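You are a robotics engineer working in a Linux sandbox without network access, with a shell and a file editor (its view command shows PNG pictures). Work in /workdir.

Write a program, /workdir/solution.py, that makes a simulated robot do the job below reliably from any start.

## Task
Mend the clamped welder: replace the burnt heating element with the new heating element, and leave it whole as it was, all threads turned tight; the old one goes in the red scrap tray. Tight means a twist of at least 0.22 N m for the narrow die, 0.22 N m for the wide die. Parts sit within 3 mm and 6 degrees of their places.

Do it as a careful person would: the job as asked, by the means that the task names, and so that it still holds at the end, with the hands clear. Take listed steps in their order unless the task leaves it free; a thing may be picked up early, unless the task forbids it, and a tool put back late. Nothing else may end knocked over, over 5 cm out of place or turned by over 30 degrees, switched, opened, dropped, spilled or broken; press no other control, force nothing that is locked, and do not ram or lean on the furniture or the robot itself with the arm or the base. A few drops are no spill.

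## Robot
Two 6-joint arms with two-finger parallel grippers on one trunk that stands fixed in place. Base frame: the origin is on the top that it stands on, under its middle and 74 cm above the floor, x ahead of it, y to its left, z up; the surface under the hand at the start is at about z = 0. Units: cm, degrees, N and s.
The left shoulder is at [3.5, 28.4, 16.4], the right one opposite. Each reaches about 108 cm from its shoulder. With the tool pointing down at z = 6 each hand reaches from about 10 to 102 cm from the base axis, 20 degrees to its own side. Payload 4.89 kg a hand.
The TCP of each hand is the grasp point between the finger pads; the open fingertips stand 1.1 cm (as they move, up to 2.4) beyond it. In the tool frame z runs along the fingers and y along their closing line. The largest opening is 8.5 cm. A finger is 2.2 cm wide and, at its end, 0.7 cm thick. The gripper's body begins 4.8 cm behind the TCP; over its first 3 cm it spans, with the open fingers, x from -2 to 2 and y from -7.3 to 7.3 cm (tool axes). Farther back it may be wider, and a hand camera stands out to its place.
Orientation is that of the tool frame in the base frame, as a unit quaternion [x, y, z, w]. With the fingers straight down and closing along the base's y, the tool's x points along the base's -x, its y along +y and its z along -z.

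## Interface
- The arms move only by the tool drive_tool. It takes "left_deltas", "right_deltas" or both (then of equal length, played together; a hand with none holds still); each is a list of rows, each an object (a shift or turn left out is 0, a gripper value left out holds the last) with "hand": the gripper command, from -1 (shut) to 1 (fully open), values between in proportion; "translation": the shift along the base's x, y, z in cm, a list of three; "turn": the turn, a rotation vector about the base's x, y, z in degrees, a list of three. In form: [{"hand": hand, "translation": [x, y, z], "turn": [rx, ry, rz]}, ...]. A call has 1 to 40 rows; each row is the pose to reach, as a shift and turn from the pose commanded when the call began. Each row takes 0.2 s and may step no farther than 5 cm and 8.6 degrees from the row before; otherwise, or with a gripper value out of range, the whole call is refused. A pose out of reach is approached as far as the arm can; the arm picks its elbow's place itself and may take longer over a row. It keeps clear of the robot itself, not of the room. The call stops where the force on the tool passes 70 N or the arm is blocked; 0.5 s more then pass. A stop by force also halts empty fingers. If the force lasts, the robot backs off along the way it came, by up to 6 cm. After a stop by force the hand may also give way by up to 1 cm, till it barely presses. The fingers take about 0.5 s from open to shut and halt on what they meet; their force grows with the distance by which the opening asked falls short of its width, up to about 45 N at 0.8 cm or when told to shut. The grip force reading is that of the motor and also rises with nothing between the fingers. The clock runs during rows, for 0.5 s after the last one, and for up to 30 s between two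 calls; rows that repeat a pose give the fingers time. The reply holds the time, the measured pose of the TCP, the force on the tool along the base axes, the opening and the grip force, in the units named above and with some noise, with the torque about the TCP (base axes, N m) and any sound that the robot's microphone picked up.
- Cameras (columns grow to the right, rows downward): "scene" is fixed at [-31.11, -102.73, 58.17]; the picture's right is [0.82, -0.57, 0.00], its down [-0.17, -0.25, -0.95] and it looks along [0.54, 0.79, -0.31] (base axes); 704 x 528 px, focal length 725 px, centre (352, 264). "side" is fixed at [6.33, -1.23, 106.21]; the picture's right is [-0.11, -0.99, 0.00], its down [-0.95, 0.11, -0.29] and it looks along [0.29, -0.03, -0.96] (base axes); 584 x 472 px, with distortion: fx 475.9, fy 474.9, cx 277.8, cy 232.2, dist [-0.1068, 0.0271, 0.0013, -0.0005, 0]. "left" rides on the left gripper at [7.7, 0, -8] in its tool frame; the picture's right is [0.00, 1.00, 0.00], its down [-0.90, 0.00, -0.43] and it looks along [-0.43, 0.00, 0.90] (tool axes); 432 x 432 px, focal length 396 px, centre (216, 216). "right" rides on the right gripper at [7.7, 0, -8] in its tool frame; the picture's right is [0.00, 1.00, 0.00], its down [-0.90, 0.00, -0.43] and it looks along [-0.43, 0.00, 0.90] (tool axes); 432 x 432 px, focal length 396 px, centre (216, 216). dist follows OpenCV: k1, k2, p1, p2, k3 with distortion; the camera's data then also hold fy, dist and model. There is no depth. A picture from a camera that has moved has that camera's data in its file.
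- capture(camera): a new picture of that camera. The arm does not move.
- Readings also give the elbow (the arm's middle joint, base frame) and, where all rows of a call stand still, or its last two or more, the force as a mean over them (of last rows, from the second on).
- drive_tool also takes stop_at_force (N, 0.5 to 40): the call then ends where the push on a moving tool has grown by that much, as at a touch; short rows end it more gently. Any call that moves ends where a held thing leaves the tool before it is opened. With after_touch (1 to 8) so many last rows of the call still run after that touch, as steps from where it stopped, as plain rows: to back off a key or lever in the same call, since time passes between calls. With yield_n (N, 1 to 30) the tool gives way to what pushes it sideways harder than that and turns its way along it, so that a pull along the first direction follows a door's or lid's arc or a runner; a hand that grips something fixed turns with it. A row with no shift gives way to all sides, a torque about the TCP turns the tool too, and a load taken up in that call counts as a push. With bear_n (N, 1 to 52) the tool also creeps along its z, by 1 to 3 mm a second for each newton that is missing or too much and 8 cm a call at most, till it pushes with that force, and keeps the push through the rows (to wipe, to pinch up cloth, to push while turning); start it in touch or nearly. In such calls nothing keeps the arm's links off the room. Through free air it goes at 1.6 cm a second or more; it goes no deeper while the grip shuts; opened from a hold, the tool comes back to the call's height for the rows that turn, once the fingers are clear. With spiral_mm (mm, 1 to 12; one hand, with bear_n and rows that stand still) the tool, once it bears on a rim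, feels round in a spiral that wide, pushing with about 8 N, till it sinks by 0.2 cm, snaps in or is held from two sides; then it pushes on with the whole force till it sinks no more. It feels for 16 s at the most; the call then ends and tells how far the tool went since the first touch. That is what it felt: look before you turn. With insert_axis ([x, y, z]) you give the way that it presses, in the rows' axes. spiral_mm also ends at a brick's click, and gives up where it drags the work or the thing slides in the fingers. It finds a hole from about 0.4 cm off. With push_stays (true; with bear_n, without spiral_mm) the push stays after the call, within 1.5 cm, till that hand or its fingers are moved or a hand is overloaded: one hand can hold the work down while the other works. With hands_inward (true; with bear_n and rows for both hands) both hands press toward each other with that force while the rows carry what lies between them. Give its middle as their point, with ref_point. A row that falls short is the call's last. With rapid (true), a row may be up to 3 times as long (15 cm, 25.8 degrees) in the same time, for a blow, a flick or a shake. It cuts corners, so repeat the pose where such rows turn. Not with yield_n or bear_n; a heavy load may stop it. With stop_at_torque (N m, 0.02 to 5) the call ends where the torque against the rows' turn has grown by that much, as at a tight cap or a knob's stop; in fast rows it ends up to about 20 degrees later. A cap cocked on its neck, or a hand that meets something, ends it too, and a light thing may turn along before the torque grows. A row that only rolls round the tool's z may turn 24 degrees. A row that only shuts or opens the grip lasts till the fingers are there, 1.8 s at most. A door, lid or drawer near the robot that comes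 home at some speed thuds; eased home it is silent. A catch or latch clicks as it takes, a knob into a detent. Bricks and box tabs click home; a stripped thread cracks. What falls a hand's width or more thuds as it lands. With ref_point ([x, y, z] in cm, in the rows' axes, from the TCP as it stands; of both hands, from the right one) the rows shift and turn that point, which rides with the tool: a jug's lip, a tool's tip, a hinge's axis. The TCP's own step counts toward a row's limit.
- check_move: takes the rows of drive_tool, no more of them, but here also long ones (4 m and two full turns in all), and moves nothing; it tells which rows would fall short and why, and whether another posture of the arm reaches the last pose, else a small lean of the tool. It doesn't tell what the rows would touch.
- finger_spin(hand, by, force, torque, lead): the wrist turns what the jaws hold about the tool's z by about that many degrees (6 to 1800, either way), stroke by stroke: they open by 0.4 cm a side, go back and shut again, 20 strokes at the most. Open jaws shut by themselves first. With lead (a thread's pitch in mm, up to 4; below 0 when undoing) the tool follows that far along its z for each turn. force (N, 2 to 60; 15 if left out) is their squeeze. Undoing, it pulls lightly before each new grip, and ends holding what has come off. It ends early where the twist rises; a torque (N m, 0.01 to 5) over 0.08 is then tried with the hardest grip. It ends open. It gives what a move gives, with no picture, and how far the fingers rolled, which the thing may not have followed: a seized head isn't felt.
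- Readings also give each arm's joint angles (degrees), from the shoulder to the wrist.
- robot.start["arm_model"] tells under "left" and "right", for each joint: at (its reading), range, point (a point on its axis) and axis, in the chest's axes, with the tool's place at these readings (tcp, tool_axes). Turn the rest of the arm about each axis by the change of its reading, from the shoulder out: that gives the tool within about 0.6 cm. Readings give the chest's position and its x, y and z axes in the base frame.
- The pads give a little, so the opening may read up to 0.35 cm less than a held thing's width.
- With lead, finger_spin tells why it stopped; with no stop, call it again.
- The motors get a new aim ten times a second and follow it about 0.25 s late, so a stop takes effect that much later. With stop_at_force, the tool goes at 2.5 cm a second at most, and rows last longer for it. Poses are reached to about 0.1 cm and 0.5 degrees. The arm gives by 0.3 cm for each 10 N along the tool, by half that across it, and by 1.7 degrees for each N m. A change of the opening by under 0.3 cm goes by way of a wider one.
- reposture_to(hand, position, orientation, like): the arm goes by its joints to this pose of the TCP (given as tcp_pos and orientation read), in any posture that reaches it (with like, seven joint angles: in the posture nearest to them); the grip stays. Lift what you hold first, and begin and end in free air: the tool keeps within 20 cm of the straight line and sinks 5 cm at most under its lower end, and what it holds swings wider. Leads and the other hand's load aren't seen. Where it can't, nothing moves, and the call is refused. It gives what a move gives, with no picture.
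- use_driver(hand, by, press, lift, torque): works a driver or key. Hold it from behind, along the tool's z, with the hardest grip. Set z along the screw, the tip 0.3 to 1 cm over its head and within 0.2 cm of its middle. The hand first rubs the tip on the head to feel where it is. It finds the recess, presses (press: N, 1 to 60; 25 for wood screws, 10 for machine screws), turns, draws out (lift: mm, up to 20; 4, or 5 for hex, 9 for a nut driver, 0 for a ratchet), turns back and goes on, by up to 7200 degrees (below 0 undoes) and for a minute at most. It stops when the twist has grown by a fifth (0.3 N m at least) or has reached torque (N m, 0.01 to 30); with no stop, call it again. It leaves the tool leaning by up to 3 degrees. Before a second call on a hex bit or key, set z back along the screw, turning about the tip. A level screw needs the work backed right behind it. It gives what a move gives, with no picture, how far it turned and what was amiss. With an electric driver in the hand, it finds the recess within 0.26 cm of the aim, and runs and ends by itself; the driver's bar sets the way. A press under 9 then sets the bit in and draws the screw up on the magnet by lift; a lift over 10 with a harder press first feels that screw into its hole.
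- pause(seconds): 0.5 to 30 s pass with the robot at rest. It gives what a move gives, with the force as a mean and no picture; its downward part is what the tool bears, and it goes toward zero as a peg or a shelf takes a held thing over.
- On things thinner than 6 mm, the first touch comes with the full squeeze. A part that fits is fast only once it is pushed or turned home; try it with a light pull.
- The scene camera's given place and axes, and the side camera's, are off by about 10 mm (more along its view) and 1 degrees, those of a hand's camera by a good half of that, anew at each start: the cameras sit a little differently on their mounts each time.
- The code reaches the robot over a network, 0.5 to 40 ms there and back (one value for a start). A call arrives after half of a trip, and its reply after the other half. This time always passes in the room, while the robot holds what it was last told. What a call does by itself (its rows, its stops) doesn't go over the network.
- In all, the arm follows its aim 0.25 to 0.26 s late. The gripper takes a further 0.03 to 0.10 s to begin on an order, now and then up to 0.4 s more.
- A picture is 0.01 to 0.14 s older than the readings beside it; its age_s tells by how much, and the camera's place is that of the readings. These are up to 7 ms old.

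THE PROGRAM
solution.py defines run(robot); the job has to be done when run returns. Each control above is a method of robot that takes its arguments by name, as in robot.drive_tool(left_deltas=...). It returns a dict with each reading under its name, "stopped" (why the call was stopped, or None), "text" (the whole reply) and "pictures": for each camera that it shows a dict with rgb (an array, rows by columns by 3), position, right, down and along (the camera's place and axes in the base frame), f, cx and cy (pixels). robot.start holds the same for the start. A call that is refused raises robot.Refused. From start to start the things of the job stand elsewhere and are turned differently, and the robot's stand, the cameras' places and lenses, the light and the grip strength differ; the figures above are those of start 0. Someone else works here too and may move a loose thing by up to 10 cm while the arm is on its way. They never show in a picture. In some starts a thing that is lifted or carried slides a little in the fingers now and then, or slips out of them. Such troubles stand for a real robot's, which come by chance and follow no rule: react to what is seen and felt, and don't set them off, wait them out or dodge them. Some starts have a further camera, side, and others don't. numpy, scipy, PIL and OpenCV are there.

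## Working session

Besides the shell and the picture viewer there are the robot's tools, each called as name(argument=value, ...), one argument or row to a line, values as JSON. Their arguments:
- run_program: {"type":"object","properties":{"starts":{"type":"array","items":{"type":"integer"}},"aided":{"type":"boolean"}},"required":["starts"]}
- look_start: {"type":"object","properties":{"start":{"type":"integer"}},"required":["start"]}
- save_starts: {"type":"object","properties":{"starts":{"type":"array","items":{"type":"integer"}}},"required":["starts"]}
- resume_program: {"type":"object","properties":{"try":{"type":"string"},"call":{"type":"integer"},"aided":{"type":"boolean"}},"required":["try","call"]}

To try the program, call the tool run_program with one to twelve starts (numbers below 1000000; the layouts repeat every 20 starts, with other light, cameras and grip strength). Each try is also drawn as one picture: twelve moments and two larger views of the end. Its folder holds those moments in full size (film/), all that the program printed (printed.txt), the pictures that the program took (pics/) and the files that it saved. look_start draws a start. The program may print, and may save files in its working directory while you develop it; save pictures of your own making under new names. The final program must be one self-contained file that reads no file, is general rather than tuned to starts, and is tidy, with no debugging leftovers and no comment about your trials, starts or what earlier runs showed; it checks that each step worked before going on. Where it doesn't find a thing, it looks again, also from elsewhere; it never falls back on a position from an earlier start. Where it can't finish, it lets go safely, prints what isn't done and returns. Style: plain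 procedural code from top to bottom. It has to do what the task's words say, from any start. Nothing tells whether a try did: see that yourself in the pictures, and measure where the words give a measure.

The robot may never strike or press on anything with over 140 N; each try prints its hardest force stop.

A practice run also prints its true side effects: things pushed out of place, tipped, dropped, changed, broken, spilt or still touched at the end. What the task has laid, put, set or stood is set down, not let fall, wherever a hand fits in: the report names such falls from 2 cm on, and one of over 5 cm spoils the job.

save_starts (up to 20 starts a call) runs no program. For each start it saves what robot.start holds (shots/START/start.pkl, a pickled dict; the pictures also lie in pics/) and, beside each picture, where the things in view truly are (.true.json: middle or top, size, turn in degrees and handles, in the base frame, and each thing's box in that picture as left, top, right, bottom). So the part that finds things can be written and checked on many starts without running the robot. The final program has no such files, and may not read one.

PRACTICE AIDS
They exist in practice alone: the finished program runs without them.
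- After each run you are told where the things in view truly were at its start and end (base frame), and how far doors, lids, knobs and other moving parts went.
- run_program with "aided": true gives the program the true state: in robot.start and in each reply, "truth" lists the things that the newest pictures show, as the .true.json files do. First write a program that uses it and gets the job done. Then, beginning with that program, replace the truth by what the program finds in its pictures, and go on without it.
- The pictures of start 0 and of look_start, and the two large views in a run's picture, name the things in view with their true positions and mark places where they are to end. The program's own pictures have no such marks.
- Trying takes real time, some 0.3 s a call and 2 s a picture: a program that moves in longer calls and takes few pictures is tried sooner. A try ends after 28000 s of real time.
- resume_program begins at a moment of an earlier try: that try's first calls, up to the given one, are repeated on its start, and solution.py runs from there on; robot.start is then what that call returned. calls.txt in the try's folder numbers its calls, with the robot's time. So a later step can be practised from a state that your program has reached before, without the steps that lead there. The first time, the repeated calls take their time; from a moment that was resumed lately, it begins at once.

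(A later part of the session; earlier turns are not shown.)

```bash
cd /workdir; cat src/00_head* src/10_geometry* src/20_shapes*
```

```text
"""Replaces the burnt heating element of the clamped welder, with the left arm and its camera.

The dies, the terminal guard, the upper half plate and the porcelain bridge come off and wait on
the table; the burnt element goes into the scrap tray; the new one goes in and the rest goes back
in the leaflet's order.  Things are found by fitting edge models of them to the pictures.
Units are cm, degrees and N; poses are 4 x 4 matrices in the base frame.
"""
import math
from contextlib import suppress
from types import SimpleNamespace

import cv2
import numpy as np
from scipy import fft, ndimage
from scipy.spatial.transform import Rotation


# ---------------------------------------------------------------- poses

def frame(position=(0, 0, 0), turn=(0, 0, 0)):
    """A 4 x 4 pose from a position and a rotation vector in degrees."""
    pose = np.eye(4)
    pose[:3, :3] = Rotation.from_rotvec(np.array(turn, float), degrees=True).as_matrix()
    pose[:3, 3] = position
    return pose


def upright(x, y, z, yaw=0.0):
    return frame((x, y, z), (0, 0, yaw))


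def inverse(pose):
    return np.linalg.inv(pose)


def carry(pose, points):
    """Points given in a frame, seen from outside it."""
    return np.asarray(points, float) @ pose[:3, :3].T + pose[:3, 3]


def turn_of(pose):
    return Rotation.from_matrix(pose[:3, :3]).as_rotvec(degrees=True)


def yaw_of(pose):
    return math.degrees(math.atan2(pose[1, 0], pose[0, 0]))


def tilt_of(pose):
    return math.degrees(math.acos(np.clip(pose[2, 2], -1, 1)))


def apart(first, second):
    """Distance and angle between two poses."""
    between = inverse(first) @ second
    return np.linalg.norm(between[:3, 3]), np.linalg.norm(turn_of(between))


def raised(pose, height):
    return frame((0, 0, height)) @ pose


def unit(vectors):
    return vectors / (np.linalg.norm(vectors, axis=-1, keepdims=True) + 1e-12)


# ---------------------------------------------------------------- shapes
# A shape has edge samples (point, tangent and the normals of the two faces
# that meet there) and convex solids (rows of bounding planes).

SAMPLE_STEP = 0.2
UP = np.array([0.0, 0.0, 1.0])


def samples(*columns):
    return np.stack(np.broadcast_arrays(*columns), axis=-2).reshape(-1, 4, 3)


def walk(path):
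    """Evenly spaced points along a polyline in the xy plane, with their tangents."""
    path = np.c_[np.array(path, float), np.zeros(len(path))]
    sides = np.diff(path, axis=0)
    ends = np.cumsum(np.linalg.norm(sides, axis=1))
    way = np.arange(SAMPLE_STEP / 2, ends[-1], SAMPLE_STEP)
    side = np.searchsorted(ends, way)
    tangents = unit(sides)[side]
    return path[side + 1] - tangents * (ends[side] - way)[:, None], tangents


def prism(outline, low, high):
    """An upright prism over a counter-clockwise outline; its solid holds only for a convex one."""
    points, tangents = walk(outline + outline[:1])
    outward = np.cross(tangents, UP)
    corners = np.c_[outline, np.zeros(len(outline))]
    walls = unit(np.cross(np.roll(corners, -1, axis=0) - corners, UP))
    heights = np.arange(low + SAMPLE_STEP / 2, high, SAMPLE_STEP)[:, None, None]
    edges = [samples(points + high * UP, tangents, outward, UP),
             samples(points + low * UP, tangents, outward, -UP),
             samples(corners + heights * UP, UP, walls, np.roll(walls, 1, axis=0))]
    planes = np.r_[np.c_[walls, -(walls * corners).sum(1)], [[0, 0, 1, -high], [0, 0, -1, low]]]
    return {"edges": np.concatenate(edges), "solids": [planes]}


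def marking(outline, height):
    """A closed line on a level face, such as the rim of a hole; at height 0 it is on the underside."""
    points, tangents = walk(outline + outline[:1])
    face = UP if height else -UP
    return {"edges": samples(points + height * UP, tangents, face, 0.5 * face), "solids": []}


def tube(path, height, radius):
    """A round rod along a level path; only its silhouette shows."""
    points, tangents = walk(path)
    outward = np.cross(tangents, UP)

    def around(shift):
        angles = np.radians(np.arange(0, 360, 15) + shift)[:, None, None]
        return np.cos(angles) * outward + np.sin(angles) * UP

    surface = points + height * UP + radius * around(0)
    core, solids = 0.7 * radius, []
    for start, end in zip(np.array(path), np.array(path[1:])):
        side = core * unit(end - start)[::-1] * (-1, 1)
        solids += prism([start - side, end - side, end + side, start + side], height - core, height + core)["solids"]
    return {"edges": samples(surface, tangents, around(-7.5), around(7.5)), "solids": solids}


def arc(x, y, radius, first, last, count):
    return [(x + radius * math.cos(a), y + radius * math.sin(a))
            for a in np.radians(np.linspace(first, last, count))]


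def circle(x, y, radius):
    return arc(x, y, radius, 0, 360, 37)[:-1]


def oblong(near, far, half_width, y=0.0):
    return [(near, y - half_width), (far, y - half_width), (far, y + half_width), (near, y + half_width)]


def rounded(length, width, radius):
    x, y = length / 2 - radius, width / 2 - radius
    return (arc(x, y, radius, 0, 90, 5) + arc(-x, y, radius, 90, 180, 5)
            + arc(-x, -y, radius, 180, 270, 5) + arc(x, -y, radius, 270, 360, 5))


def joined(*shapes):
    return {"edges": np.concatenate([shape["edges"] for shape in shapes]),
            "solids": [solid for shape in shapes for solid in shape["solids"]]}


def posed(shape, pose):
    edges = shape["edges"] @ pose[:3, :3].T
    edges[:, 0] += pose[:3, 3]
    return {"edges": edges, "solids": [solid @ inverse(pose) for solid in shape["solids"]]}


def unseen(shape):
    """A shape that hides and blocks but whose edges aren't looked for."""
    return {"edges": shape["edges"][:0], "solids": shape["solids"]}


def block(near, far, half_width, low, high, y=0.0):
    return unseen(prism(oblong(near, far, half_width, y), low, high))


def wire(shape):
    """A shape whose edges are looked for but which hides nothing."""
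    return {"edges": shape["edges"], "solids": []}


def visible_edges(shape, eye, screens=()):
    """The edge samples that show from the point eye, past the shape itself and the screens."""
    edges = shape["edges"]
    rays = eye - edges[:, 0]
    facing = (edges[:, 2:] * rays[:, None]).sum(2) > 0
    sharp = (edges[:, 2] * edges[:, 3]).sum(1) < 0.7
    edges = edges[(facing[:, 0] != facing[:, 1]) | (sharp & facing[:, 0])]
    for planes in [*shape["solids"], *screens]:
        depth = edges[:, 0] @ planes[:, :3].T + planes[:, 3] + 0.02
        rate = (eye - edges[:, 0]) @ planes[:, :3].T + 1e-9
        crossing = -depth / rate
        enters = np.where(rate < 0, crossing, 0).max(1, initial=0)
        leaves = np.where(rate > 0, crossing, 1).min(1, initial=1)
        edges = edges[enters >= leaves]
    return edges


def clearance(points, solids):
    """About how far each point is outside all the solids."""
    return np.min([(points @ planes[:, :3].T + planes[:, 3]).max(1) for planes in solids], axis=0)


def tops(points, solids, margin=0.0):
    """For each point, the top of the highest solid over or under it; the solids are grown by margin."""
    top = np.full(len(points), -np.inf)
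    for planes in solids:
        slopes = planes[:, 2] + 1e-9
        levels = (margin - planes[:, 3] - points[:, :2] @ planes[:, :2].T) / slopes
        low, high = levels[:, slopes < 0].max(1), levels[:, slopes > 0].min(1)
        top = np.where(low < high, np.maximum(top, high), top)
    return top


def lattice(low, high, step=1.0):
    """Points that fill a box."""
    ticks = [np.linspace(first, last, 2 + int((last - first) / step)) for first, last in zip(low, high)]
    return np.stack(np.meshgrid(*ticks), axis=-1).reshape(-1, 3)


# ---------------------------------------------------------------- the things of the job
# The welder's frame lies on the table under the middle of the heating plate, with x towards
# the handle.  A part's frame lies under its middle and is parallel to the welder's when fitted.

def die_shape(radius, bore, height):
    return joined(prism(circle(0, 0, radius), 0, height),
                  marking(circle(0, 0, bore), height), marking(circle(0, 0, 0.4), 0))


def guard_shape(length=4.55, half=2.79, height=3.6, wall=0.2):
    section = [(-half, 0), (wall - half, 0), (wall - half, height - wall), (half - wall, height - wall),
               (half - wall, 0), (half, 0), (half, height), (-half, height)]
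    lying = frame(turn=(0, 0, 90)) @ frame(turn=(90, 0, 0))
    return joined(posed(wire(prism(section, -length / 2, length / 2)), lying),
                  block(-length / 2, length / 2, half, height - wall, height),
                  *[block(-length / 2, length / 2, wall / 2, 0, height, side * (half - wall / 2)) for side in (-1, 1)])


FLANGE = 7.54
PLATE_OUTLINE = [(-8.5, -1.28), (-6.4, -2.8), (8.5, -2.8), (8.5, 2.8), (-6.4, 2.8), (-8.5, 1.28)]
PLATE = joined(prism(PLATE_OUTLINE, 0, 1.2), *[marking(circle(x, 0, 0.46), z) for x in (-4, 4) for z in (0, 1.2)],
               *[marking(arc(-5.35, 0, y, 90, 270, 9) + [(8.5, -y), (8.5, y)], 0) for y in (1.3, 2.06)])
BRIDGE = joined(prism(oblong(-0.7, 0.7, 2.2), 0, 1.2),
                *[marking(circle(0, y, 0.25), z) for y in (-0.6, 0.6) for z in (0, 1.2)])
ELEMENT = joined(tube([(FLANGE - 0.26, 1.7)] + arc(-7.8, 0, 1.7, 90, 270, 7) + [(FLANGE - 0.26, -1.7)], 0.29, 0.29),
                 prism(oblong(FLANGE - 0.26, FLANGE + 0.26, 2.39), 0, 1.9),
                 *[tube([(FLANGE + 0.26, y), (9.95, y)], 0.29, 0.3) for y in (-1.7, 1.7)])
TRAY_FLOOR = 0.4
TRAY = joined(wire(prism(rounded(25, 10, 1.0), 0, 2.2)), block(-12, 12, 4.6, 0, TRAY_FLOOR),
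              *[block(-12, 12, 0.25, 0, 2.2, y) for y in (-4.7, 4.7)],
              *[block(x - 0.25, x + 0.25, 4.5, 0, 2.2) for x in (-12.2, 12.2)])
BODY = joined(prism(oblong(-9, 27.95, 5), 0, 0.8),
              *[marking(circle(-8.2, y, 0.4), 0.85) for y in (-4.2, 4.2)],
              unseen(prism(PLATE_OUTLINE, 3.0, 4.2)),
              *[block(x - 0.35, x + 0.35, 0.35, 4.2, 6.4) for x in (-4, 4)],
              *[block(x - 1.25, x + 1.25, 2.0, 0.8, 3.0) for x in (-5, 5)],
              block(8.5, 13.6, 2.3, 2.6, 3.6), block(11.05, 11.35, 0.75, 3.6, 5.3),
              block(13.6, 19, 3.0, 1.8, 6.6), block(19, 28.5, 1.9, 1.8, 6.1), block(20.1, 21.9, 3.5, 0.8, 7.2))


def part(shape, size, tint, seat=(0, 0), grip=None, push=8, symmetry=360, twin=np.eye(4)):
    """size: length, width and height; tint: its colour against the grey of the dies; seat: x and z in the welder;
    grip: x and z of the fingertips; push: the force that seats it; symmetry: the turn after which it looks
    the same, 0 if it is round; twin: a turn after which it only has nearly the same outline."""
    edges = shape["edges"]
    return SimpleNamespace(
        shape=shape, size=size, tint=np.array(tint), seat=frame((seat[0], 0, seat[1])), grip=grip, push=push,
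        symmetry=symmetry, twin=twin, middle=size[2] / 2 * UP, skin=edges[:, 0] - 0.15 * (edges[:, 2] + edges[:, 3]),
        radii=np.sqrt(np.square(size).sum() - np.square(size)) / 2.5,
        bulk=lattice((-size[0] / 2, -size[1] / 2, 0), (size[0] / 2, size[1] / 2, size[2])))


def flipped(height):
    return frame((0, 0, height), (180, 0, 0))


NARROW, WIDE, GUARD, UPPER = "narrow die", "wide die", "terminal guard", "upper half plate"
PORCELAIN, BURNT, NEW, SCRAP = "porcelain bridge", "burnt heating element", "new heating element", "scrap tray"
PARTS = {
    NARROW: part(die_shape(1.75, 1.25, 2.88), (3.5, 3.5, 2.9), (0, 0, 0.1), (-4, 5.4), (0, 0.8),
                 symmetry=0, twin=flipped(2.88)),
    WIDE: part(die_shape(2.5, 2.06, 3.54), (5, 5, 3.5), (0, 0, 0), (4, 5.4), (0, 1.0), symmetry=0, twin=flipped(3.54)),
    GUARD: part(guard_shape(), (4.6, 5.6, 3.6), (-0.17, 0.06, 0.15), (11.1, 2.65), (0, 1.4), push=14, symmetry=180),
    UPPER: part(PLATE, (17, 5.6, 1.2), (0.01, -0.02, 0.6), (0, 4.2), (0, 0.2), twin=flipped(1.2)),
    PORCELAIN: part(BRIDGE, (1.4, 4.4, 1.2), (0.04, -0.04, 0.8), (11.2, 4.5), (0.4, 0.2),
                    symmetry=180, twin=frame((-0.6, 0, 0.6), (0, 90, 0))),
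    BURNT: part(ELEMENT, (19.8, 4.8, 1.9), (0.14, -0.07, -0.7), (2.39, 3.8), (FLANGE + 0.1, 0.4), twin=flipped(0.58)),
    NEW: part(ELEMENT, (19.8, 4.8, 1.9), (0.04, -0.08, 0.65), (2.39, 3.8), (FLANGE + 0.1, 0.4), twin=flipped(0.58)),
    SCRAP: part(TRAY, (25, 10, 2.2), (0.95, -0.09, -0.35), symmetry=180),
}
WELDER = joined(BODY, posed(prism(PLATE_OUTLINE, 0, 2.4), frame((0, 0, 3.0))),
                *[posed(PARTS[name].shape, PARTS[name].seat) for name in (NARROW, WIDE, GUARD)])

TOOL_DOWN = frame(turn=(0, 180, 0))
WIDEST = 8.5


def tip_reach(gap):
    """How far the fingertips stand beyond the TCP at this opening."""
    return float(np.interp(gap, [2, 3.5, 5.05, 5.63, 7.05, 8.53], [2.4, 2.29, 2.09, 1.97, 1.62, 1.06]))


def fingers(gap, margin):
    """The two fingers in the tool's frame, grown by a margin."""
    inner, outer, tip = gap / 2 - margin, gap / 2 + 0.7 + margin, tip_reach(gap) + margin
    side = [(inner, -6), (outer + 2.6, -6), (outer + 2.6, tip - 4.5), (outer, tip), (inner, tip)]
    finger = posed(prism(side, -1.1 - margin, 1.1 + margin), frame(turn=(90, 0, 0)))
    return joined(*[posed(finger, frame(turn=(0, 0, turn))) for turn in (-90, 90)])


def hand_points(gap):
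    """Points on the fingers, the palm, the camera and the wrist, in the tool's frame."""
    finger = lattice((-1.1, 0, -7), (1.1, 1, 0), 0.8)
    finger[:, 1] = gap / 2 + finger[:, 1] * np.interp(finger[:, 2], (-4.5, -2, 0), (3.3, 1.3, 0.7))
    finger[:, 2] += tip_reach(gap)
    return np.concatenate([finger, finger * (1, -1, 1), lattice((-2, -7.3, -7.8), (2, 7.3, -4.8), 2.5),
                           lattice((5, -2.2, -12), (10, 2.2, -7), 2.5), lattice((-5.5, -4, -24), (4, 4, -9), 4.5)])
```

```bash
cd /workdir; cat src/30_vision*
```

```text
# ---------------------------------------------------------------- vision

def edge_field(image, blur):
    """Edge energy of a colour image by doubled direction, in units of the image's own grain."""
    mix = np.array([[1, 1, 1], [2, -2, 0], [1, 1, -2]], np.float32) / 3
    channels = cv2.GaussianBlur(image.astype(np.float32) @ mix.T, (0, 0), blur)
    across = cv2.Sobel(channels, cv2.CV_32F, 1, 0)
    down = cv2.Sobel(channels, cv2.CV_32F, 0, 1)
    field = np.dstack([(across ** 2 - down ** 2).sum(2), (2 * across * down).sum(2)])
    energy = np.linalg.norm(field, axis=2)
    return field / (np.median(energy[energy > 0]) + 1.0)


def tint_of(colours):
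    """Redness, blueness and brightness, as logarithms."""
    return np.log(colours.astype(np.float32) + 8) @ np.array([[1, 0, 0], [-1, -1, 1], [0, 1, 0]], np.float32)


def make_view(picture, tool, gap):
    """What the fitting needs of a hand-camera picture."""
    rgb = np.ascontiguousarray(picture["rgb"], np.uint8)
    if picture.get("dist") is not None:
        lens = [[picture["f"], 0, picture["cx"]], [0, picture.get("fy", picture["f"]), picture["cy"]], [0, 0, 1]]
        square = [[picture["f"], 0, picture["cx"]], [0, picture["f"], picture["cy"]], [0, 0, 1]]
        rgb = cv2.undistort(rgb, np.array(lens), np.array(picture["dist"], float), None, np.array(square))
    camera = frame(picture["position"])
    axes = np.array([picture["right"], picture["down"], picture["along"]], float)
    camera[:3, :3] = Rotation.from_matrix(axes.T).as_matrix()
    doubled = cv2.resize(rgb, None, fx=2, fy=2, interpolation=cv2.INTER_CUBIC)
    view = {"rgb": rgb, "tints": tint_of(cv2.blur(rgb, (3, 3))), "field": edge_field(doubled, 1.4), "camera": camera,
            "f": picture["f"], "centre": np.array([picture["cx"], picture["cy"]]) - 0.5,
            "fingers": posed(fingers(gap, 0.2), tool), "open": np.pad(np.ones(np.array(rgb.shape[:2]) - 6, np.uint8), 3)}
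    for finger in np.split(project(view, inverse(camera), view["fingers"]["edges"][:, 0]).astype(np.int32), 2):
        cv2.fillConvexPoly(view["open"], cv2.convexHull(finger), 0)
    return view


def project(view, to_camera, points):
    local = carry(to_camera, points)
    return local[..., :2] / np.maximum(local[..., 2:], 0.5) * view["f"] + view["centre"]


def in_picture(view, pixels, border=3):
    size = np.array(view["rgb"].shape[1::-1])
    return ((pixels > border) & (pixels < size - 1 - border)).all(-1)


def match_edges(shape, pose, view, mount, reach, screens=()):
    """For each visible edge sample: its pixel and normal, and the offset and merit of the picture's edges near it."""
    camera = inverse(pose) @ view["camera"] @ mount
    edges = visible_edges(shape, camera[:3, 3], [solid @ pose for solid in [*view["fingers"]["solids"], *screens]])
    edges = edges[in_picture(view, project(view, inverse(camera), edges[:, 0]))]
    pixels = project(view, inverse(camera), edges[:, 0])
    along = unit(project(view, inverse(camera), edges[:, 0] + 0.01 * edges[:, 1]) - pixels)
    normals = along[:, ::-1] * [1, -1]
    if not len(edges):
        return edges, pixels, normals, np.zeros(0), np.zeros(0)

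    steps = np.arange(-2.5 * reach - 0.5, 2.5 * reach + 0.6, 0.5)
    grid = 2 * (pixels[:, None] + normals[:, None] * steps[:, None]) + 0.5
    field = cv2.remap(view["field"], grid.astype(np.float32), None, cv2.INTER_LINEAR)
    doubled = np.c_[normals[:, 0] ** 2 - normals[:, 1] ** 2, 2 * normals[:, 0] * normals[:, 1]]
    strength = np.sqrt(np.maximum((field * doubled[:, None]).sum(2), 0))
    before, middle, after = strength[:, :-2], strength[:, 1:-1], strength[:, 2:]
    peaks = (middle > before) & (middle >= after)
    offsets = steps[1:-1] + 0.25 * (after - before) / np.maximum(2 * middle - before - after, 1e-6) * peaks
    merit = peaks * middle ** 2 / (middle ** 2 + 16) * np.exp(-0.5 * (offsets / reach) ** 2)
    return edges, pixels, normals, (merit * offsets).sum(1) / (merit.sum(1) + 1e-6), merit.max(1)


def fit(shape, pose, views, mount, spread, reaches, mount_spread=1e-4, screens=()):
    """Moves a shape, and the camera on its mount if allowed, until the edges agree with the views.

    spread and mount_spread bound the three shifts and three turns; reaches are the
    shrinking search widths in pixels.  Returns the pose, the mount and a score from 0 to 1.
    """
    stiffness = np.diag(1 / np.r_[np.ones(6) * spread, np.ones(6) * mount_spread] ** 2)
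    change = np.zeros(12)

    def state(values):
        return pose @ frame(values[:3], values[3:6]), mount @ frame(values[6:9], values[9:])

    for reach in reaches:
        now, seat = state(change)
        nudged = [state(change + 1e-3 * axis) for axis in np.eye(12)]
        normal, gradient, earned, possible = stiffness.copy(), -stiffness @ change, 0.0, 5.0
        for view in views:
            edges, pixels, normals, offsets, merit = match_edges(shape, now, view, seat, reach, screens)
            # Long lengthwise edges must not outvote the few that run across.
            lengthwise = np.abs(edges[:, 1, 0]) > 0.95
            share = np.where(lengthwise, min(1, ((~lengthwise).sum() + 10) / (lengthwise.sum() + 10)), 1)
            moved = np.array([project(view, inverse(view["camera"] @ m) @ p, edges[:, 0]) for p, m in nudged])
            slopes = ((moved - pixels) * normals).sum(2) / 1e-3
            weighted = slopes * share * merit / max(reach, 1.5) ** 2
            normal += weighted @ slopes.T
            gradient += weighted @ offsets
            earned += share @ merit
            possible += share.sum()
        change += np.linalg.solve(normal, gradient)
    return (*state(change), earned / possible)


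def level_grid(middle, cells, cell, height):
    """Points of a level square round middle; columns run along x and rows along y."""
    ticks = (np.arange(cells) - cells // 2) * cell
    return np.dstack([*np.meshgrid(middle[0] + ticks, middle[1] + ticks), np.full((cells, cells), height)])


def resample(view, mount, grid, image):
    """An image of this view at the grid points, and where these are really seen."""
    pixels = project(view, inverse(view["camera"] @ mount), grid).astype(np.float32)
    values = cv2.remap(image, pixels, None, cv2.INTER_LINEAR, borderMode=cv2.BORDER_REPLICATE)
    return values, cv2.remap(view["open"], pixels, None, cv2.INTER_NEAREST) > 0


def search(shape, rest, view, mount, middle, yaw_step, count, cells=320, cell=0.2):
    """The likeliest places and yaws of a shape lying in the pose rest, by matching its outline from above."""
    edges = visible_edges(posed(shape, rest), 1e4 * UP)
    edges = edges[np.abs(edges[:, 1, 2]) < 0.7]
    levels = np.round(edges[:, 0, 2] / 1.5)
    layers = []
    for level in np.unique(levels):
        chosen = edges[levels == level]
        colours, seen = resample(view, mount, level_grid(middle, cells, cell, chosen[:, 0, 2].mean()), view["rgb"])
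        field = edge_field(colours, 0.7) @ np.array([1, 1j]) * seen
        field = ndimage.gaussian_filter(field / (np.abs(field) + 16), 0.8)
        layers.append((chosen[:, 0] @ [1, 1j, 0], chosen[:, 1] @ [1, 1j, 0], fft.fft2(field.astype(np.complex64))))

    yaws = np.arange(0, 360, yaw_step)
    scores = []
    for turn in np.exp(1j * np.radians(yaws)):
        spectrum = 0
        for points, tangents, layer in layers:
            spots = np.round(points * turn / cell)
            template = np.zeros((cells, cells), np.complex64)
            np.add.at(template, (spots.imag.astype(int), spots.real.astype(int)), -(tangents * turn) ** 2)
            spectrum = spectrum + layer * fft.fft2(template).conj()
        scores.append(fft.ifft2(spectrum).real)
    scores = np.array(scores)
    window = (max(1, 30 // yaw_step), 9, 9)
    peaks = np.argwhere(scores == ndimage.maximum_filter(scores, window, mode="wrap"))
    peaks = peaks[np.argsort(-scores[tuple(peaks.T)])[:count]]
    grid = level_grid(middle, cells, cell, 0.0)
    return [upright(*grid[row, column], yaws[k]) @ rest for k, row, column in peaks]


def agreement(edges, turns, places, view, mount, field):
    """How well the edge samples, in each of many poses, correlate with a blurred edge field of the view."""
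    points, tangents, first, second = edges.transpose(1, 2, 0).astype(np.float32)
    to_camera = inverse(view["camera"] @ mount)
    axes = (to_camera[:3, :3] @ turns).astype(np.float32)
    origins = carry(to_camera, places).astype(np.float32)
    eyes = unit(-(origins[:, None] @ axes)[:, 0])
    shows = np.where((first * second).sum(0) < 0.7, np.maximum(eyes @ first, eyes @ second) > 0,
                     np.abs(eyes @ (first + second)) < 0.6)
    x, y, z = axes.transpose(1, 0, 2) @ points + origins.T[..., None]
    dx, dy, dz = axes.transpose(1, 0, 2) @ tangents
    u, v = x / np.maximum(z, 1), y / np.maximum(z, 1)
    column, row = view["centre"].tolist()
    found = cv2.remap(field, u * view["f"] + column, v * view["f"] + row, cv2.INTER_NEAREST).view(np.complex64)[..., 0]
    normals = dy - v * dz + 1j * (dx - u * dz)
    lengths = np.abs(normals) + 1e-6
    wanted = (normals / lengths) ** 2
    weights = shows * lengths / ((shows * lengths).sum(1, keepdims=True) + 1)
    return ((weights * found * wanted).sum(1) - (weights * found).sum(1) * (weights * wanted).sum(1)).real


def agreements(edges, turns, places, views, mount, fields, blur):
    """The same, summed over the views and worked out in batches."""
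    total = np.zeros(len(turns))
    for view, field in zip(views, fields):
        field = cv2.GaussianBlur(field, (0, 0), blur)
        field /= np.linalg.norm(field, axis=2, keepdims=True) + 0.3 / blur
        for batch in np.array_split(np.arange(len(turns)), len(turns) // 1000 + 1):
            total[batch] += agreement(edges, turns[batch], places[batch], view, mount, field)
    return total


def any_turns(last, count, chance):
    """Ways in which a fallen thing may be turned: on any side, leaning, or rolled from how it last was."""
    def spins(axis):
        return Rotation.from_rotvec(np.outer(chance.uniform(0, 360, count), axis), degrees=True)

    def jolts(angle):
        return Rotation.from_rotvec(chance.normal(0, angle, (count, 3)), degrees=True)

    sides = Rotation.create_group("O")[chance.integers(24, size=count)]
    kinds = [spins(UP), jolts(10) * spins(UP), spins(UP) * sides, jolts(30) * spins(UP) * sides,
             jolts(12) * Rotation.from_matrix(last[:3, :3]) * spins((1, 0, 0))]
    return Rotation.concatenate(kinds).as_matrix()


def swarm(thing, last, views, mount, colours, solids, table, chance):
    """The likeliest poses of a thing that may lie anyhow; colours tells for each view where its colour shows.

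    Many guesses are laid on the edges of that colour in the first view, and the best climb on from there.
    """
    fields = []
    for view, colour in zip(views, colours):
        field = cv2.resize(view["field"], None, fx=0.5, fy=0.5, interpolation=cv2.INTER_AREA)
        near_colour = cv2.dilate(cv2.erode(colour, np.ones((ER, ER))), np.ones((9, 9))) * view["open"]
        fields.append(field * near_colour[..., None] / (np.linalg.norm(field, axis=2, keepdims=True) + 16))

    edges = posed(thing.shape, frame(-thing.middle))["edges"]
    share = np.where((edges[:, 2] * edges[:, 3]).sum(1) < 0.7, 1, 0.25)
    direction = np.abs(edges[:, 1]).argmax(1)
    share /= np.sqrt(np.bincount(direction, share))[direction]
    edges = edges[chance.choice(len(edges), 96, replace=False, p=share / share.sum())]

    turns = any_turns(last, NN, chance)
    odds = np.linalg.norm(fields[0], axis=2).astype(float) ** 2 + 1e-9
    rows, columns = np.unravel_index(chance.choice(odds.size, len(turns), p=odds.ravel() / odds.sum()), odds.shape)
    camera = views[0]["camera"] @ mount
    rays = np.c_[(np.c_[columns, rows] - views[0]["centre"]) / views[0]["f"], np.ones(len(rows))] @ camera[:3, :3].T
    rays /= rays[:, 2:]
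    nearby = camera[:3, 3] + rays * (table + 3 - camera[2, 3]) + chance.normal(0, 2.5, rays.shape)
    heights = np.maximum(tops(nearby, solids), table) - (turns[:, 2] @ edges[:, 0].T).min(1)
    arms = np.einsum("nij,nj->ni", turns, edges[chance.integers(len(edges), size=len(turns)), 0])
    places = camera[:3, 3] + rays * (heights + arms[:, 2] - camera[2, 3])[:, None] - arms

    steps = [1.0, 0.8, 0.7] * (thing.size[0] > 10) + [0.7, 0.6, 0.5, 0.4, 0.3, 0.25, 0.2, 0.15, 0.1]
    scores = agreements(edges, turns, places, views, mount, fields, 1 + 8 * steps[0])
    for step in steps:
        best = np.argsort(-scores)[:15000]
        best = best[clearance(places[best], solids) > -0.3]
        cells = np.round(np.c_[places[best], 2 * np.abs(turns[best, 2])])
        best = best[np.sort(np.unique(cells, axis=0, return_index=True)[1])][:int(1200 * step)].repeat(20)
        jolts = chance.normal(0, step, (len(best), 6)) * np.resize(np.linspace(0, 1, 20) ** 0.5, len(best))[:, None]
        turns = turns[best] @ Rotation.from_rotvec(jolts[:, 3:] / thing.radii).as_matrix()
        places = places[best] + jolts[:, :3]
        scores = agreements(edges, turns, places, views, mount, fields, 1 + 8 * step)
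        best = scores.reshape(-1, 20).argmax(1) + np.arange(0, len(scores), 20)
        turns, places, scores = turns[best], places[best], scores[best]

    poses = []
    for i in np.argsort(-scores):
        pose = frame(places[i], Rotation.from_matrix(turns[i]).as_rotvec(degrees=True))
        if sum(apart(pose, other)[0] < 0.8 for other in poses) < 2 and len(poses) < 10:
            poses.append(pose)
    return [pose @ frame(-thing.middle) for pose in poses]
NN,ER=40000,2
```

```bash
cd /workdir; cat src/40_motion*; cat src/50_finding*
```

```text
# ---------------------------------------------------------------- moving the arm

SHOULDER = np.array([6.0, 42.0, 16.4])
UPPER_ARM, FOREARM, WRIST_OFFSET, WRIST_DROP, HAND_LENGTH = 42.5, 39.2, 13.4, 10.0, 24.2
WRIST_RANGE = 168
ELBOW_ROOM = 51.3
HIGH, LOW, ROOM, SAG = 12.5, 3.0, 1.2, 0.12


class Setback(Exception):
    """A step didn't work out."""


def reading_pose(reply, hand):
    pose = frame(reply[hand + "_tcp_pos"])
    pose[:3, :3] = Rotation.from_quat(reply[hand + "_orientation"]).as_matrix()
    return pose


def read(job, reply):
    job.reply = reply
    job.tool = reading_pose(reply, "left")
    job.gap = reply["left_finger_gap"]
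    job.wrist = reply["left_joint angles"][-1]


def drive(job, rows, **options):
    """Plays rows on the left arm and tells whether all of them ran.  Notices a lost part."""
    read(job, job.robot.drive_tool(left_deltas=rows, **options))
    if job.held:
        job.places[job.held] = job.tool @ job.in_hand
        if job.gap < 0.5 * job.held_width:
            name, job.held = job.held, None
            raise Setback(f"the {name} slipped out of the fingers")
    return job.reply["stopped"] is None


def row_between(start, end):
    return {"translation": (end[:3, 3] - start[:3, 3]).tolist(), "turn": turn_of(end @ inverse(start)).tolist()}


def arm_heading(tool):
    """The direction in which the arm stretches to reach this pose."""
    x, y, _ = carry(tool, (0, 0, -HAND_LENGTH)) - SHOULDER
    return math.degrees(math.atan2(y, x) + math.asin(min(1, WRIST_OFFSET / math.hypot(x, y))))


def leftmost(tool):
    """How far to the left the elbow or the wrist stands at this pose."""
    out, side, _ = upright(0, 0, 0, arm_heading(tool))[:3, :3].T
    wrist = carry(tool, (0, 0, -HAND_LENGTH)) - SHOULDER - WRIST_DROP * unit(np.cross(tool[:3, 2], side))
    span = math.hypot(wrist @ out, wrist[2])
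    bend = math.acos(np.clip((UPPER_ARM ** 2 + span ** 2 - FOREARM ** 2) / (2 * UPPER_ARM * span), -1, 1))
    elbow = UPPER_ARM * math.cos(math.atan2(wrist[2], wrist @ out) + bend)
    return SHOULDER[1] + max(elbow * out[1], (wrist @ out) * out[1] - 2)


def off_the_wall(job, tool, pivot):
    """The pose, leaned about the point pivot as far as it takes to keep the arm off the wall on the left."""
    limit = SHOULDER[1] + 5 if job.welder is None else job.welder[1, 3] + ELBOW_ROOM
    for lean in range(30):
        leaned = frame(pivot, (lean, lean, 0)) @ frame(-pivot) @ tool
        if leftmost(leaned) < limit:
            break
    return leaned


def wrist_angle(tool):
    return (yaw_of(tool @ TOOL_DOWN) - arm_heading(tool) + 180) % 360 - 180


def at_wrist(tool, angle):
    """The same tool pose, rolled so that the wrist stands at this angle."""
    return tool @ upright(0, 0, 0, wrist_angle(tool) - angle)


def pivot_of(job):
    """The point of the tool that moves straight: the middle of the held part, or else the TCP."""
    return job.in_hand[:3, 3] * bool(job.held)


def course(start, end, pivot, step=3.5, turn=7.5):
    """Poses from start to end: the point pivot of the tool goes straight, and the wrist stays in its range."""
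    swing = wrist_angle(end) + arm_heading(end) - wrist_angle(start) - arm_heading(start)
    lean = turn_of(inverse(upright(0, 0, 0, swing) @ start) @ end)
    first, last = carry(start, pivot), carry(end, pivot)
    count = math.ceil(max(np.linalg.norm(last - first) / step, (abs(swing) + np.linalg.norm(lean)) / turn) - 0.01)
    poses = []
    for share in np.arange(1, count + 1) / max(count, 1):
        pose = upright(0, 0, 0, swing * share) @ start @ frame(turn=lean * share)
        pose[:3, 3] += first + (last - first) * share - carry(pose, pivot)
        poses.append(pose)
    return poses


def route(job, targets, step=3.5):
    return [off_the_wall(job, pose, pose[:3, 3]) for start, end in zip([job.tool, *targets], targets)
            for pose in course(start, end, pivot_of(job), step)]


def go(job, *targets):
    """Moves through the targets and comes to rest."""
    poses = [job.tool]
    for pose in route(job, targets):
        poses += course(poses[-1], pose, pivot_of(job), 3.7, 7.9)
    poses.append(poses[-1])
    for first in range(0, len(poses) - 1, 22):
        if not drive(job, [row_between(poses[first], pose) for pose in poses[first + 1:first + 23]]):
            raise Setback("the arm was stopped on its way")
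    distance, angle = apart(job.tool, poses[-1])
    if distance > 1.5 or angle > 5:
        raise Setback("the arm fell short of its aim")


def settle(job, target, tolerance):
    """Goes to a pose and corrects what the arm has missed it by, sideways and at the held part's middle."""
    go(job, target)
    for _ in range(6):
        shift = (carry(target, pivot_of(job)) - carry(job.tool, pivot_of(job))) * (1, 1, 0)
        turn = turn_of(target @ inverse(job.tool))
        turn *= np.abs(turn) > (0.45, 0.45, 0.25)
        if np.abs(shift).max() < tolerance and not turn.any():
            break
        drive(job, [{"translation": (0.7 * shift).tolist(), "turn": (0.7 * turn).tolist()}] * 2)


def at_height(pose, height):
    return raised(pose, height - pose[2, 3])


def surroundings(job, name):
    """The solids of the welder and of all the things but this one."""
    others = [posed(PARTS[other].shape, pose) for other, pose in job.places.items() if other != name]
    return joined(posed(BODY, job.welder), *others)["solids"]


def over_everything(job, tool):
    """The pose at the least height where the hand and its load clear all things, even if the load sags."""
    load = carry(tool @ job.in_hand, PARTS[job.held].bulk)
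    load[:, 2] -= SAG * np.maximum(np.linalg.norm(load[:, :2] - tool[:2, 3], axis=1) - 4, 0)
    points = np.r_[load, carry(tool, hand_points(job.gap))]
    ground = np.maximum(tops(points, surroundings(job, job.held), ROOM), job.table + LOW)
    return raised(tool, (ground - points[:, 2]).max())


def in_lane(pose, x):
    """The leaflet stands behind the welder, so turns and sideways ways are made no farther out than x."""
    return frame((min(0, x - pose[0, 3]), 0, 0)) @ pose


def travel(job, target):
    """Takes the empty hand up, across and down to the target."""
    height = max(job.table + HIGH, job.tool[2, 3], target[2, 3])
    ends = [at_height(job.tool, height), at_height(target, height)]
    far = job.welder is not None and abs(target[1, 3] - job.tool[1, 3]) > 10
    go(job, ends[0], *[in_lane(pose, job.welder[0, 3] + 9) for pose in ends if far], ends[1], target)


def transport(job, place):
    """Carries the held part over a place, low over what lies on the way, and turns it at the lower end."""
    grip = inverse(job.in_hand)
    ends = [job.tool @ job.in_hand, place]
    if np.linalg.norm((ends[0] - place)[:2, 3]) > 3:
        start, end = [in_lane(pose, job.welder[0, 3]) for pose in ends]
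        low, high = sorted((start, end), key=lambda pose: pose[2, 3])
        turned = frame(low[:3, 3] - high[:3, 3]) @ high
        turned = turned @ upright(0, 0, 0, arm_heading(turned @ grip) - arm_heading(high @ grip))
        ends[1:1] = [start, turned, end]
    poses = route(job, [at_height(pose, ends[0][2, 3]) @ grip for pose in ends[1:]], 1.8)
    poses = [over_everything(job, pose) for pose in [job.tool, *poses]]
    heights = ndimage.maximum_filter1d([pose[2, 3] for pose in poses], 3)
    go(job, *map(at_height, poses, heights), poses[-1])


def reachable(job, target):
    """Whether the arm gets to this pose, with its wrist clear of the back wall and not too near its own shoulder."""
    wrist = carry(target, (0, 0, -HAND_LENGTH))
    if abs(wrist_angle(target)) > WRIST_RANGE or wrist[0] > job.welder[0, 3] + 27 or math.dist(wrist[:2], SHOULDER[:2]) < 19:
        return False
    poses = course(job.tool, at_height(target, max(target[2, 3], job.table + HIGH)), np.zeros(3), 14, 30)
    reply = job.robot.check_move(left_deltas=[row_between(job.tool, pose) for pose in [*poses, target]])
    return "every row is in reach" in reply["text"]


def feel(job, shift, force, step):
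    """Moves straight in steps until the push has grown by force.  Tells whether it touched."""
    count = min(40, math.ceil(np.linalg.norm(shift) / step))
    rows = [{"translation": (np.array(shift) * (i + 1) / count).tolist()} for i in range(count)]
    return not drive(job, rows, stop_at_force=force)


def roll(job, angle, rise=0.0, step=23.8, **options):
    """Turns the hand about the vertical through the held part, rising evenly meanwhile."""
    axis = carry(job.tool, pivot_of(job))
    count = max(1, math.ceil(abs(angle) / step))
    poses = [upright(*axis + rise * share * UP, angle * share) @ frame(-axis) @ job.tool
             for share in np.arange(1, count + 1) / count]
    rows = [dict(row_between(job.tool, pose), turn=[0, 0, angle * (i + 1) / count]) for i, pose in enumerate(poses)]
    return drive(job, rows, **options)


def open_to(job, gap):
    job.held = None
    if abs(job.gap - gap) > 0.3:
        drive(job, [{"hand": min(1.0, 2 * gap / WIDEST - 1)}])


def shut_on(job, name, width, in_hand):
    drive(job, [{"hand": -1.0}])
    if abs(job.gap - width) > 0.4:
        raise Setback(f"the fingers didn't close on the {name}")
    job.held, job.held_width, job.in_hand = name, width, in_hand


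def stow_right_arm(job):
    tool = reading_pose(job.reply, "right")
    shift = np.array([55, -52, 42]) - tool[:3, 3]
    count = math.ceil(np.linalg.norm(shift) / 4) + 1
    rows = [{"translation": (shift * (i + 1) / count).tolist()} for i in range(count)]
    read(job, job.robot.drive_tool(right_deltas=rows))


# ---------------------------------------------------------------- finding things

COARSE = [8, 8, 6, 6, 4, 4, 4, 3, 3, 3, 2, 2, 1.5, 1, 1]
FINE = [4, 4, 3, 3, 2, 2, 1.5, 1, 1]
LEVEL = [1, 1, 0.1, 0.5, 0.5, 5]
LOOSE = [1, 1, 1, 15, 15, 15]
SURVEY = [(34, 32), (34, 9), (34, -14)]
FARTHER = [(40, 37), (24, 38), (22, 16), (40, 10), (24, -8)]
SURE, PLAUSIBLE = 0.55, 0.38


def snap(job):
    return make_view(job.robot.capture(camera="left")["pictures"]["left"], job.tool, job.gap)


def viewpoint(job, point, distance, yaw=0.0, lean=25.0):
    """The tool's pose for a picture of a point from this distance; at a lean of 25 the camera looks straight down."""
    tool = upright(0, 0, 0, yaw) @ frame(turn=(0, lean, 0)) @ TOOL_DOWN
    tool[:3, 3] = np.array(point) - carry(tool @ job.camera_in_tool, (0, 0, distance))
    return off_the_wall(job, tool, np.array(point))


def look(job, tool):
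    travel(job, tool)
    drive(job, [{"translation": [0, 0, 0]}])
    return snap(job)


def look_round(job, point, distance, count):
    """So many pictures of a point from different sides, as far as the arm gets there."""
    point = np.minimum(point, job.welder[:3, 3] + (8, 38, 9))
    tools = [viewpoint(job, point, distance, yaw, lean)
             for yaw, lean in [(0, 25), (0, 0), (-90, 0), (90, 0), (-160, 10), (-45, 10), (0, 40), (-90, 25)]]
    views = []
    for tool in tools:
        if len(views) < count and reachable(job, tool):
            views.append(look(job, tool))
    return views


def best_fit(job, shape, starts, views, spread, reaches, screens=()):
    fits = [fit(shape, start, views, job.mount, spread, reaches, screens=screens) for start in starts]
    pose, _, score = max(fits, key=lambda found: found[2])
    return pose, score


def find_welder(job):
    """Finds the welder and, from pictures all round it, how the camera really sits on the hand."""
    for spots in (SURVEY, FARTHER):
        surveyed = [look(job, viewpoint(job, (x, y, 0), 50)) for x, y in spots]
        job.survey += surveyed
        starts = [start for view, spot in zip(surveyed, spots)
                  for start in search(WELDER, np.eye(4), view, job.mount, spot, 3, 2, cells=400)]
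        fits = [fit(WELDER, start, surveyed, job.mount, [2, 2, 1, 0.01, 0.01, 3], COARSE, 0.3) for start in starts]
        rough, _, score = max(fits, key=lambda found: found[2])
        if score < PLAUSIBLE:
            continue
        views = [look(job, viewpoint(job, carry(rough, (x, 0, 5)), 25, yaw, lean))
                 for x, yaw, lean in [(8, 0, 25), (-3, 0, 0), (0, 90, 0), (6, 45, 20), (5, -90, 0),
                                      (2, -160, 15), (-2, -90, -15), (7, -90, 25)]]
        spread = [2, 2, 0.5, 0.01, 0.01, 3]
        pose, mount, _ = fit(WELDER, rough, views + surveyed, job.mount, spread, [20, 20, 16, 16, 12, 12] + COARSE, 0.6)
        pose, mount, score = fit(WELDER, pose, views + surveyed, mount, spread, FINE, 0.6)
        if score > SURE:
            job.welder, job.mount, job.table = pose, mount, pose[2, 3]
            return
    raise Setback("the welder wasn't found")


def seat_of(job, name):
    return job.welder @ PARTS[name].seat


def likeness(job, name, view):
    """How well each pixel has the colour of a thing."""
    tint = PARTS[name].tint
    leeway = np.array([0.05, 0.05, 0.4]) + np.array([0.2, 0.15, 0]) * abs(tint[0])
    return np.exp(-0.5 * (((view["tints"] - job.grey - tint) / leeway) ** 2).sum(2)).astype(np.float32)


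def on_skin(job, name, pose, views, images):
    """The values of an image of each view at points just inside a thing's outline."""
    found = [resample(view, job.mount, carry(pose, [PARTS[name].skin]), image) for view, image in zip(views, images)]
    return np.concatenate([values[seen] for values, seen in found])


def colour_fits(job, name, pose, views):
    values = on_skin(job, name, pose, views, [likeness(job, name, view) for view in views])
    return len(values) > 0 and values.mean() > 0.2


def facing_like(name, pose, model):
    """Of the poses that look the same for this thing, the one nearest in yaw to model."""
    symmetry = PARTS[name].symmetry
    turn = yaw_of(inverse(pose) @ model)
    return pose @ upright(0, 0, 0, symmetry * round(turn / symmetry) if symmetry else turn)


def recognise(job, name, views):
    """The best pose of a loose thing in these views, and its score."""
    thing, solids = PARTS[name], surroundings(job, name)
    last = job.places.get(name, job.welder)
    colours = [likeness(job, name, view) for view in views]

    def rated(start):
        pose, score = best_fit(job, thing.shape, [start], views, LOOSE, FINE, solids)
        merits = np.concatenate([match_edges(thing.shape, pose, view, job.mount, 1, solids)[4] for view in views])
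        points = carry(pose, thing.shape["edges"][:, 0])
        possible = (points[:, 2].min() > job.table - 0.5 and clearance(points, solids).min() > -0.6
                    and clearance(carry(pose, [thing.middle]), solids)[0] > -0.4 and colour_fits(job, name, pose, views))
        return SimpleNamespace(pose=pose, score=score * possible, evidence=(merits - 0.45).sum() if possible else -math.inf)

    twists = [frame(thing.middle, sign * 35 * axis / thing.radii) @ frame(-thing.middle) for axis in np.eye(3) for sign in (-1, 1)]
    starts = [last, seat_of(job, name), *swarm(thing, last, views, job.mount, colours, solids, job.table, job.chance)]
    for _ in range(3):
        best = max(map(rated, starts), key=lambda found: found.evidence)
        starts = [best.pose @ change for change in (np.eye(4), thing.twin, *twists)]
    return best.pose, best.score


def locate(job, name):
    """Finds a loose thing: first where it last was, then from high over the rest of the table."""
    def from_near(guess):
        for _ in range(3):
            middle = (*guess[:2, 3], job.table + 1)
            views = look_round(job, middle, 34, 2)
            guess, score = recognise(job, name, views, middle)
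            if score < PLAUSIBLE or np.linalg.norm(guess[:2, 3] - middle[:2]) < 5:
                break
        return score, guess, views

    found = [from_near(job.places[name])] if name in job.places else []
    for x, y in SURVEY + FARTHER:
        if any(score > SURE for score, _, _ in found):
            break
        guess, score = recognise(job, name, [look(job, viewpoint(job, (x, y, job.table), 50))], (x, y))
        if score > PLAUSIBLE and guess[0, 3] < job.welder[0, 3] + 25:
            found.append(from_near(guess))
    score, pose, views = max(found, key=lambda entry: entry[0], default=(0, None, None))
    if score < PLAUSIBLE:
        raise Setback(f"the {name} wasn't found")
    job.places[name] = facing_like(name, pose, job.places.get(name, job.welder))
    job.views[name] = views


def note_from_survey(job, name):
    """Notes where a thing lies if the first pictures show it."""
    found = [recognise(job, name, [view], view["camera"][:2, 3]) for view in job.survey]
    pose, score = max(found, key=lambda entry: entry[1])
    if score > PLAUSIBLE:
        job.places[name] = facing_like(name, pose, job.welder)


def confirm(job, name, pose, view, earlier=()):
    """Checks in a close picture that a thing lies at about this pose, and returns its exact pose."""
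    spread = [0.5, 0.5, 0.5, 5, 5, 3] if earlier else LEVEL
    screens = surroundings(job, name)
    starts = [pose @ frame((x, y, 0)) for x, y in [(0, 0), (0.3, 0), (-0.3, 0), (0, 0.3), (0, -0.3)]]
    found, score = best_fit(job, PARTS[name].shape, starts, [view, *earlier], spread, COARSE, screens)
    if earlier:
        score = best_fit(job, PARTS[name].shape, [found], [view], LEVEL, FINE[4:], screens)[1]
    if score < PLAUSIBLE or apart(found, pose)[0] > 1.0 or name == SCRAP and not colour_fits(job, name, found, view):
        raise Setback(f"the {name} isn't where it was")
    return facing_like(name, found, pose)


def measure_in_hand(job):
    """Measures how the held part sits in the fingers, where it can slide and swing between the pads."""
    name, expected = job.held, job.tool @ job.in_hand
    view = snap(job)
    pose, score = best_fit(job, PARTS[name].shape, [expected], [view], [0.3, 0.2, 0.02, 0.3, 0.5, 0.3], COARSE)
    starts = [job.tool @ frame((x, 0, z), (0, swing, 0)) @ job.in_hand
              for x, z, swing in [(-0.4, 0, 0), (0.4, 0, 0), (0, -0.4, 0), (0, 0.4, 0), (0, 0.8, 0),
                                  (0, 0, -6), (0, 0, 6), (0, 0, -14), (0, 0, 14)]]
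    slid, slid_score = best_fit(job, PARTS[name].shape, starts, [view], [0.5, 0.2, 0.5, 0.3, 3, 0.3], [12, 12] + COARSE)
    if slid_score > score + 0.06:
        pose, score = slid, slid_score
    if score < 0.3:
        raise Setback(f"the {name} has shifted in the fingers")
    job.in_hand = inverse(job.tool) @ facing_like(name, pose, expected)


MAP_CELLS, MAP_CELL = 220, 0.5


def map_table(job):
    """Marks, on a grid in the welder's frame, where the first pictures show the colour of the bare table."""
    grid = level_grid((0, 0), MAP_CELLS, MAP_CELL, 0.0)
    layers = [resample(dict(view, rgb=cv2.blur(view["rgb"], (5, 5))), job.mount, carry(job.welder, grid))
              for view in job.survey]
    colours, seen = map(np.array, zip(*layers))
    hues = colours / (colours.sum(3, keepdims=True) + 10.0)
    beside_welder = seen & (np.abs(grid[..., 1]) > 6) & (np.abs(grid[..., 1]) < 13)
    covered = seen & (np.linalg.norm(hues - np.median(hues[beside_welder], axis=0), axis=3) > 0.018)
    job.bare = seen.any(0) & ~ndimage.binary_opening(covered.any(0), np.ones((2, 2)))


def free_spot(job, name, avoid=()):
    """The nearest place on the bare table with room for a part and for the hand round it."""
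    grid = level_grid((0, 0), MAP_CELLS, MAP_CELL, 0.0)
    points = carry(job.welder, grid)

    def beside(pose, length, width):
        local = np.abs(carry(inverse(pose), points))
        return (local[..., 0] < length / 2) & (local[..., 1] < width / 2)

    def room(free, length, width):
        return ndimage.minimum_filter(free, (int(width / MAP_CELL) | 1, int(length / MAP_CELL) | 1), mode="constant")

    length, width, _ = PARTS[name].size
    empty = job.bare.copy()
    for other, pose in [*job.places.items(), *job.spots.items()]:
        if other != name:
            empty &= ~beside(pose, *PARTS[other].size[:2])
    for pose in avoid:
        empty &= ~beside(pose, length, width)
    fits = room(empty & ~beside(job.welder @ frame((10.5, 0, 0)), 39, 10), length + 5, 13.5)
    fits &= (points[..., 0] > 15) & (points[..., 0] < job.welder[0, 3] + 20) & (points[..., 1] > -24) & (grid[..., 0] > -45)
    spots = grid[fits]
    spots = spots[np.argsort(np.linalg.norm(spots - PARTS[name].seat[:3, 3] + (0, 12, 0), axis=1))]
    while len(spots):
        pose = job.welder @ frame(spots[0])
        if reachable(job, pose @ usual_grip(name)) and reachable(job, raised(pose, 12) @ usual_grip(name)):
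            return pose
        spots = spots[np.linalg.norm(spots - spots[0], axis=1) > 4]
    raise Setback(f"there is no room for the {name} on the table")
```

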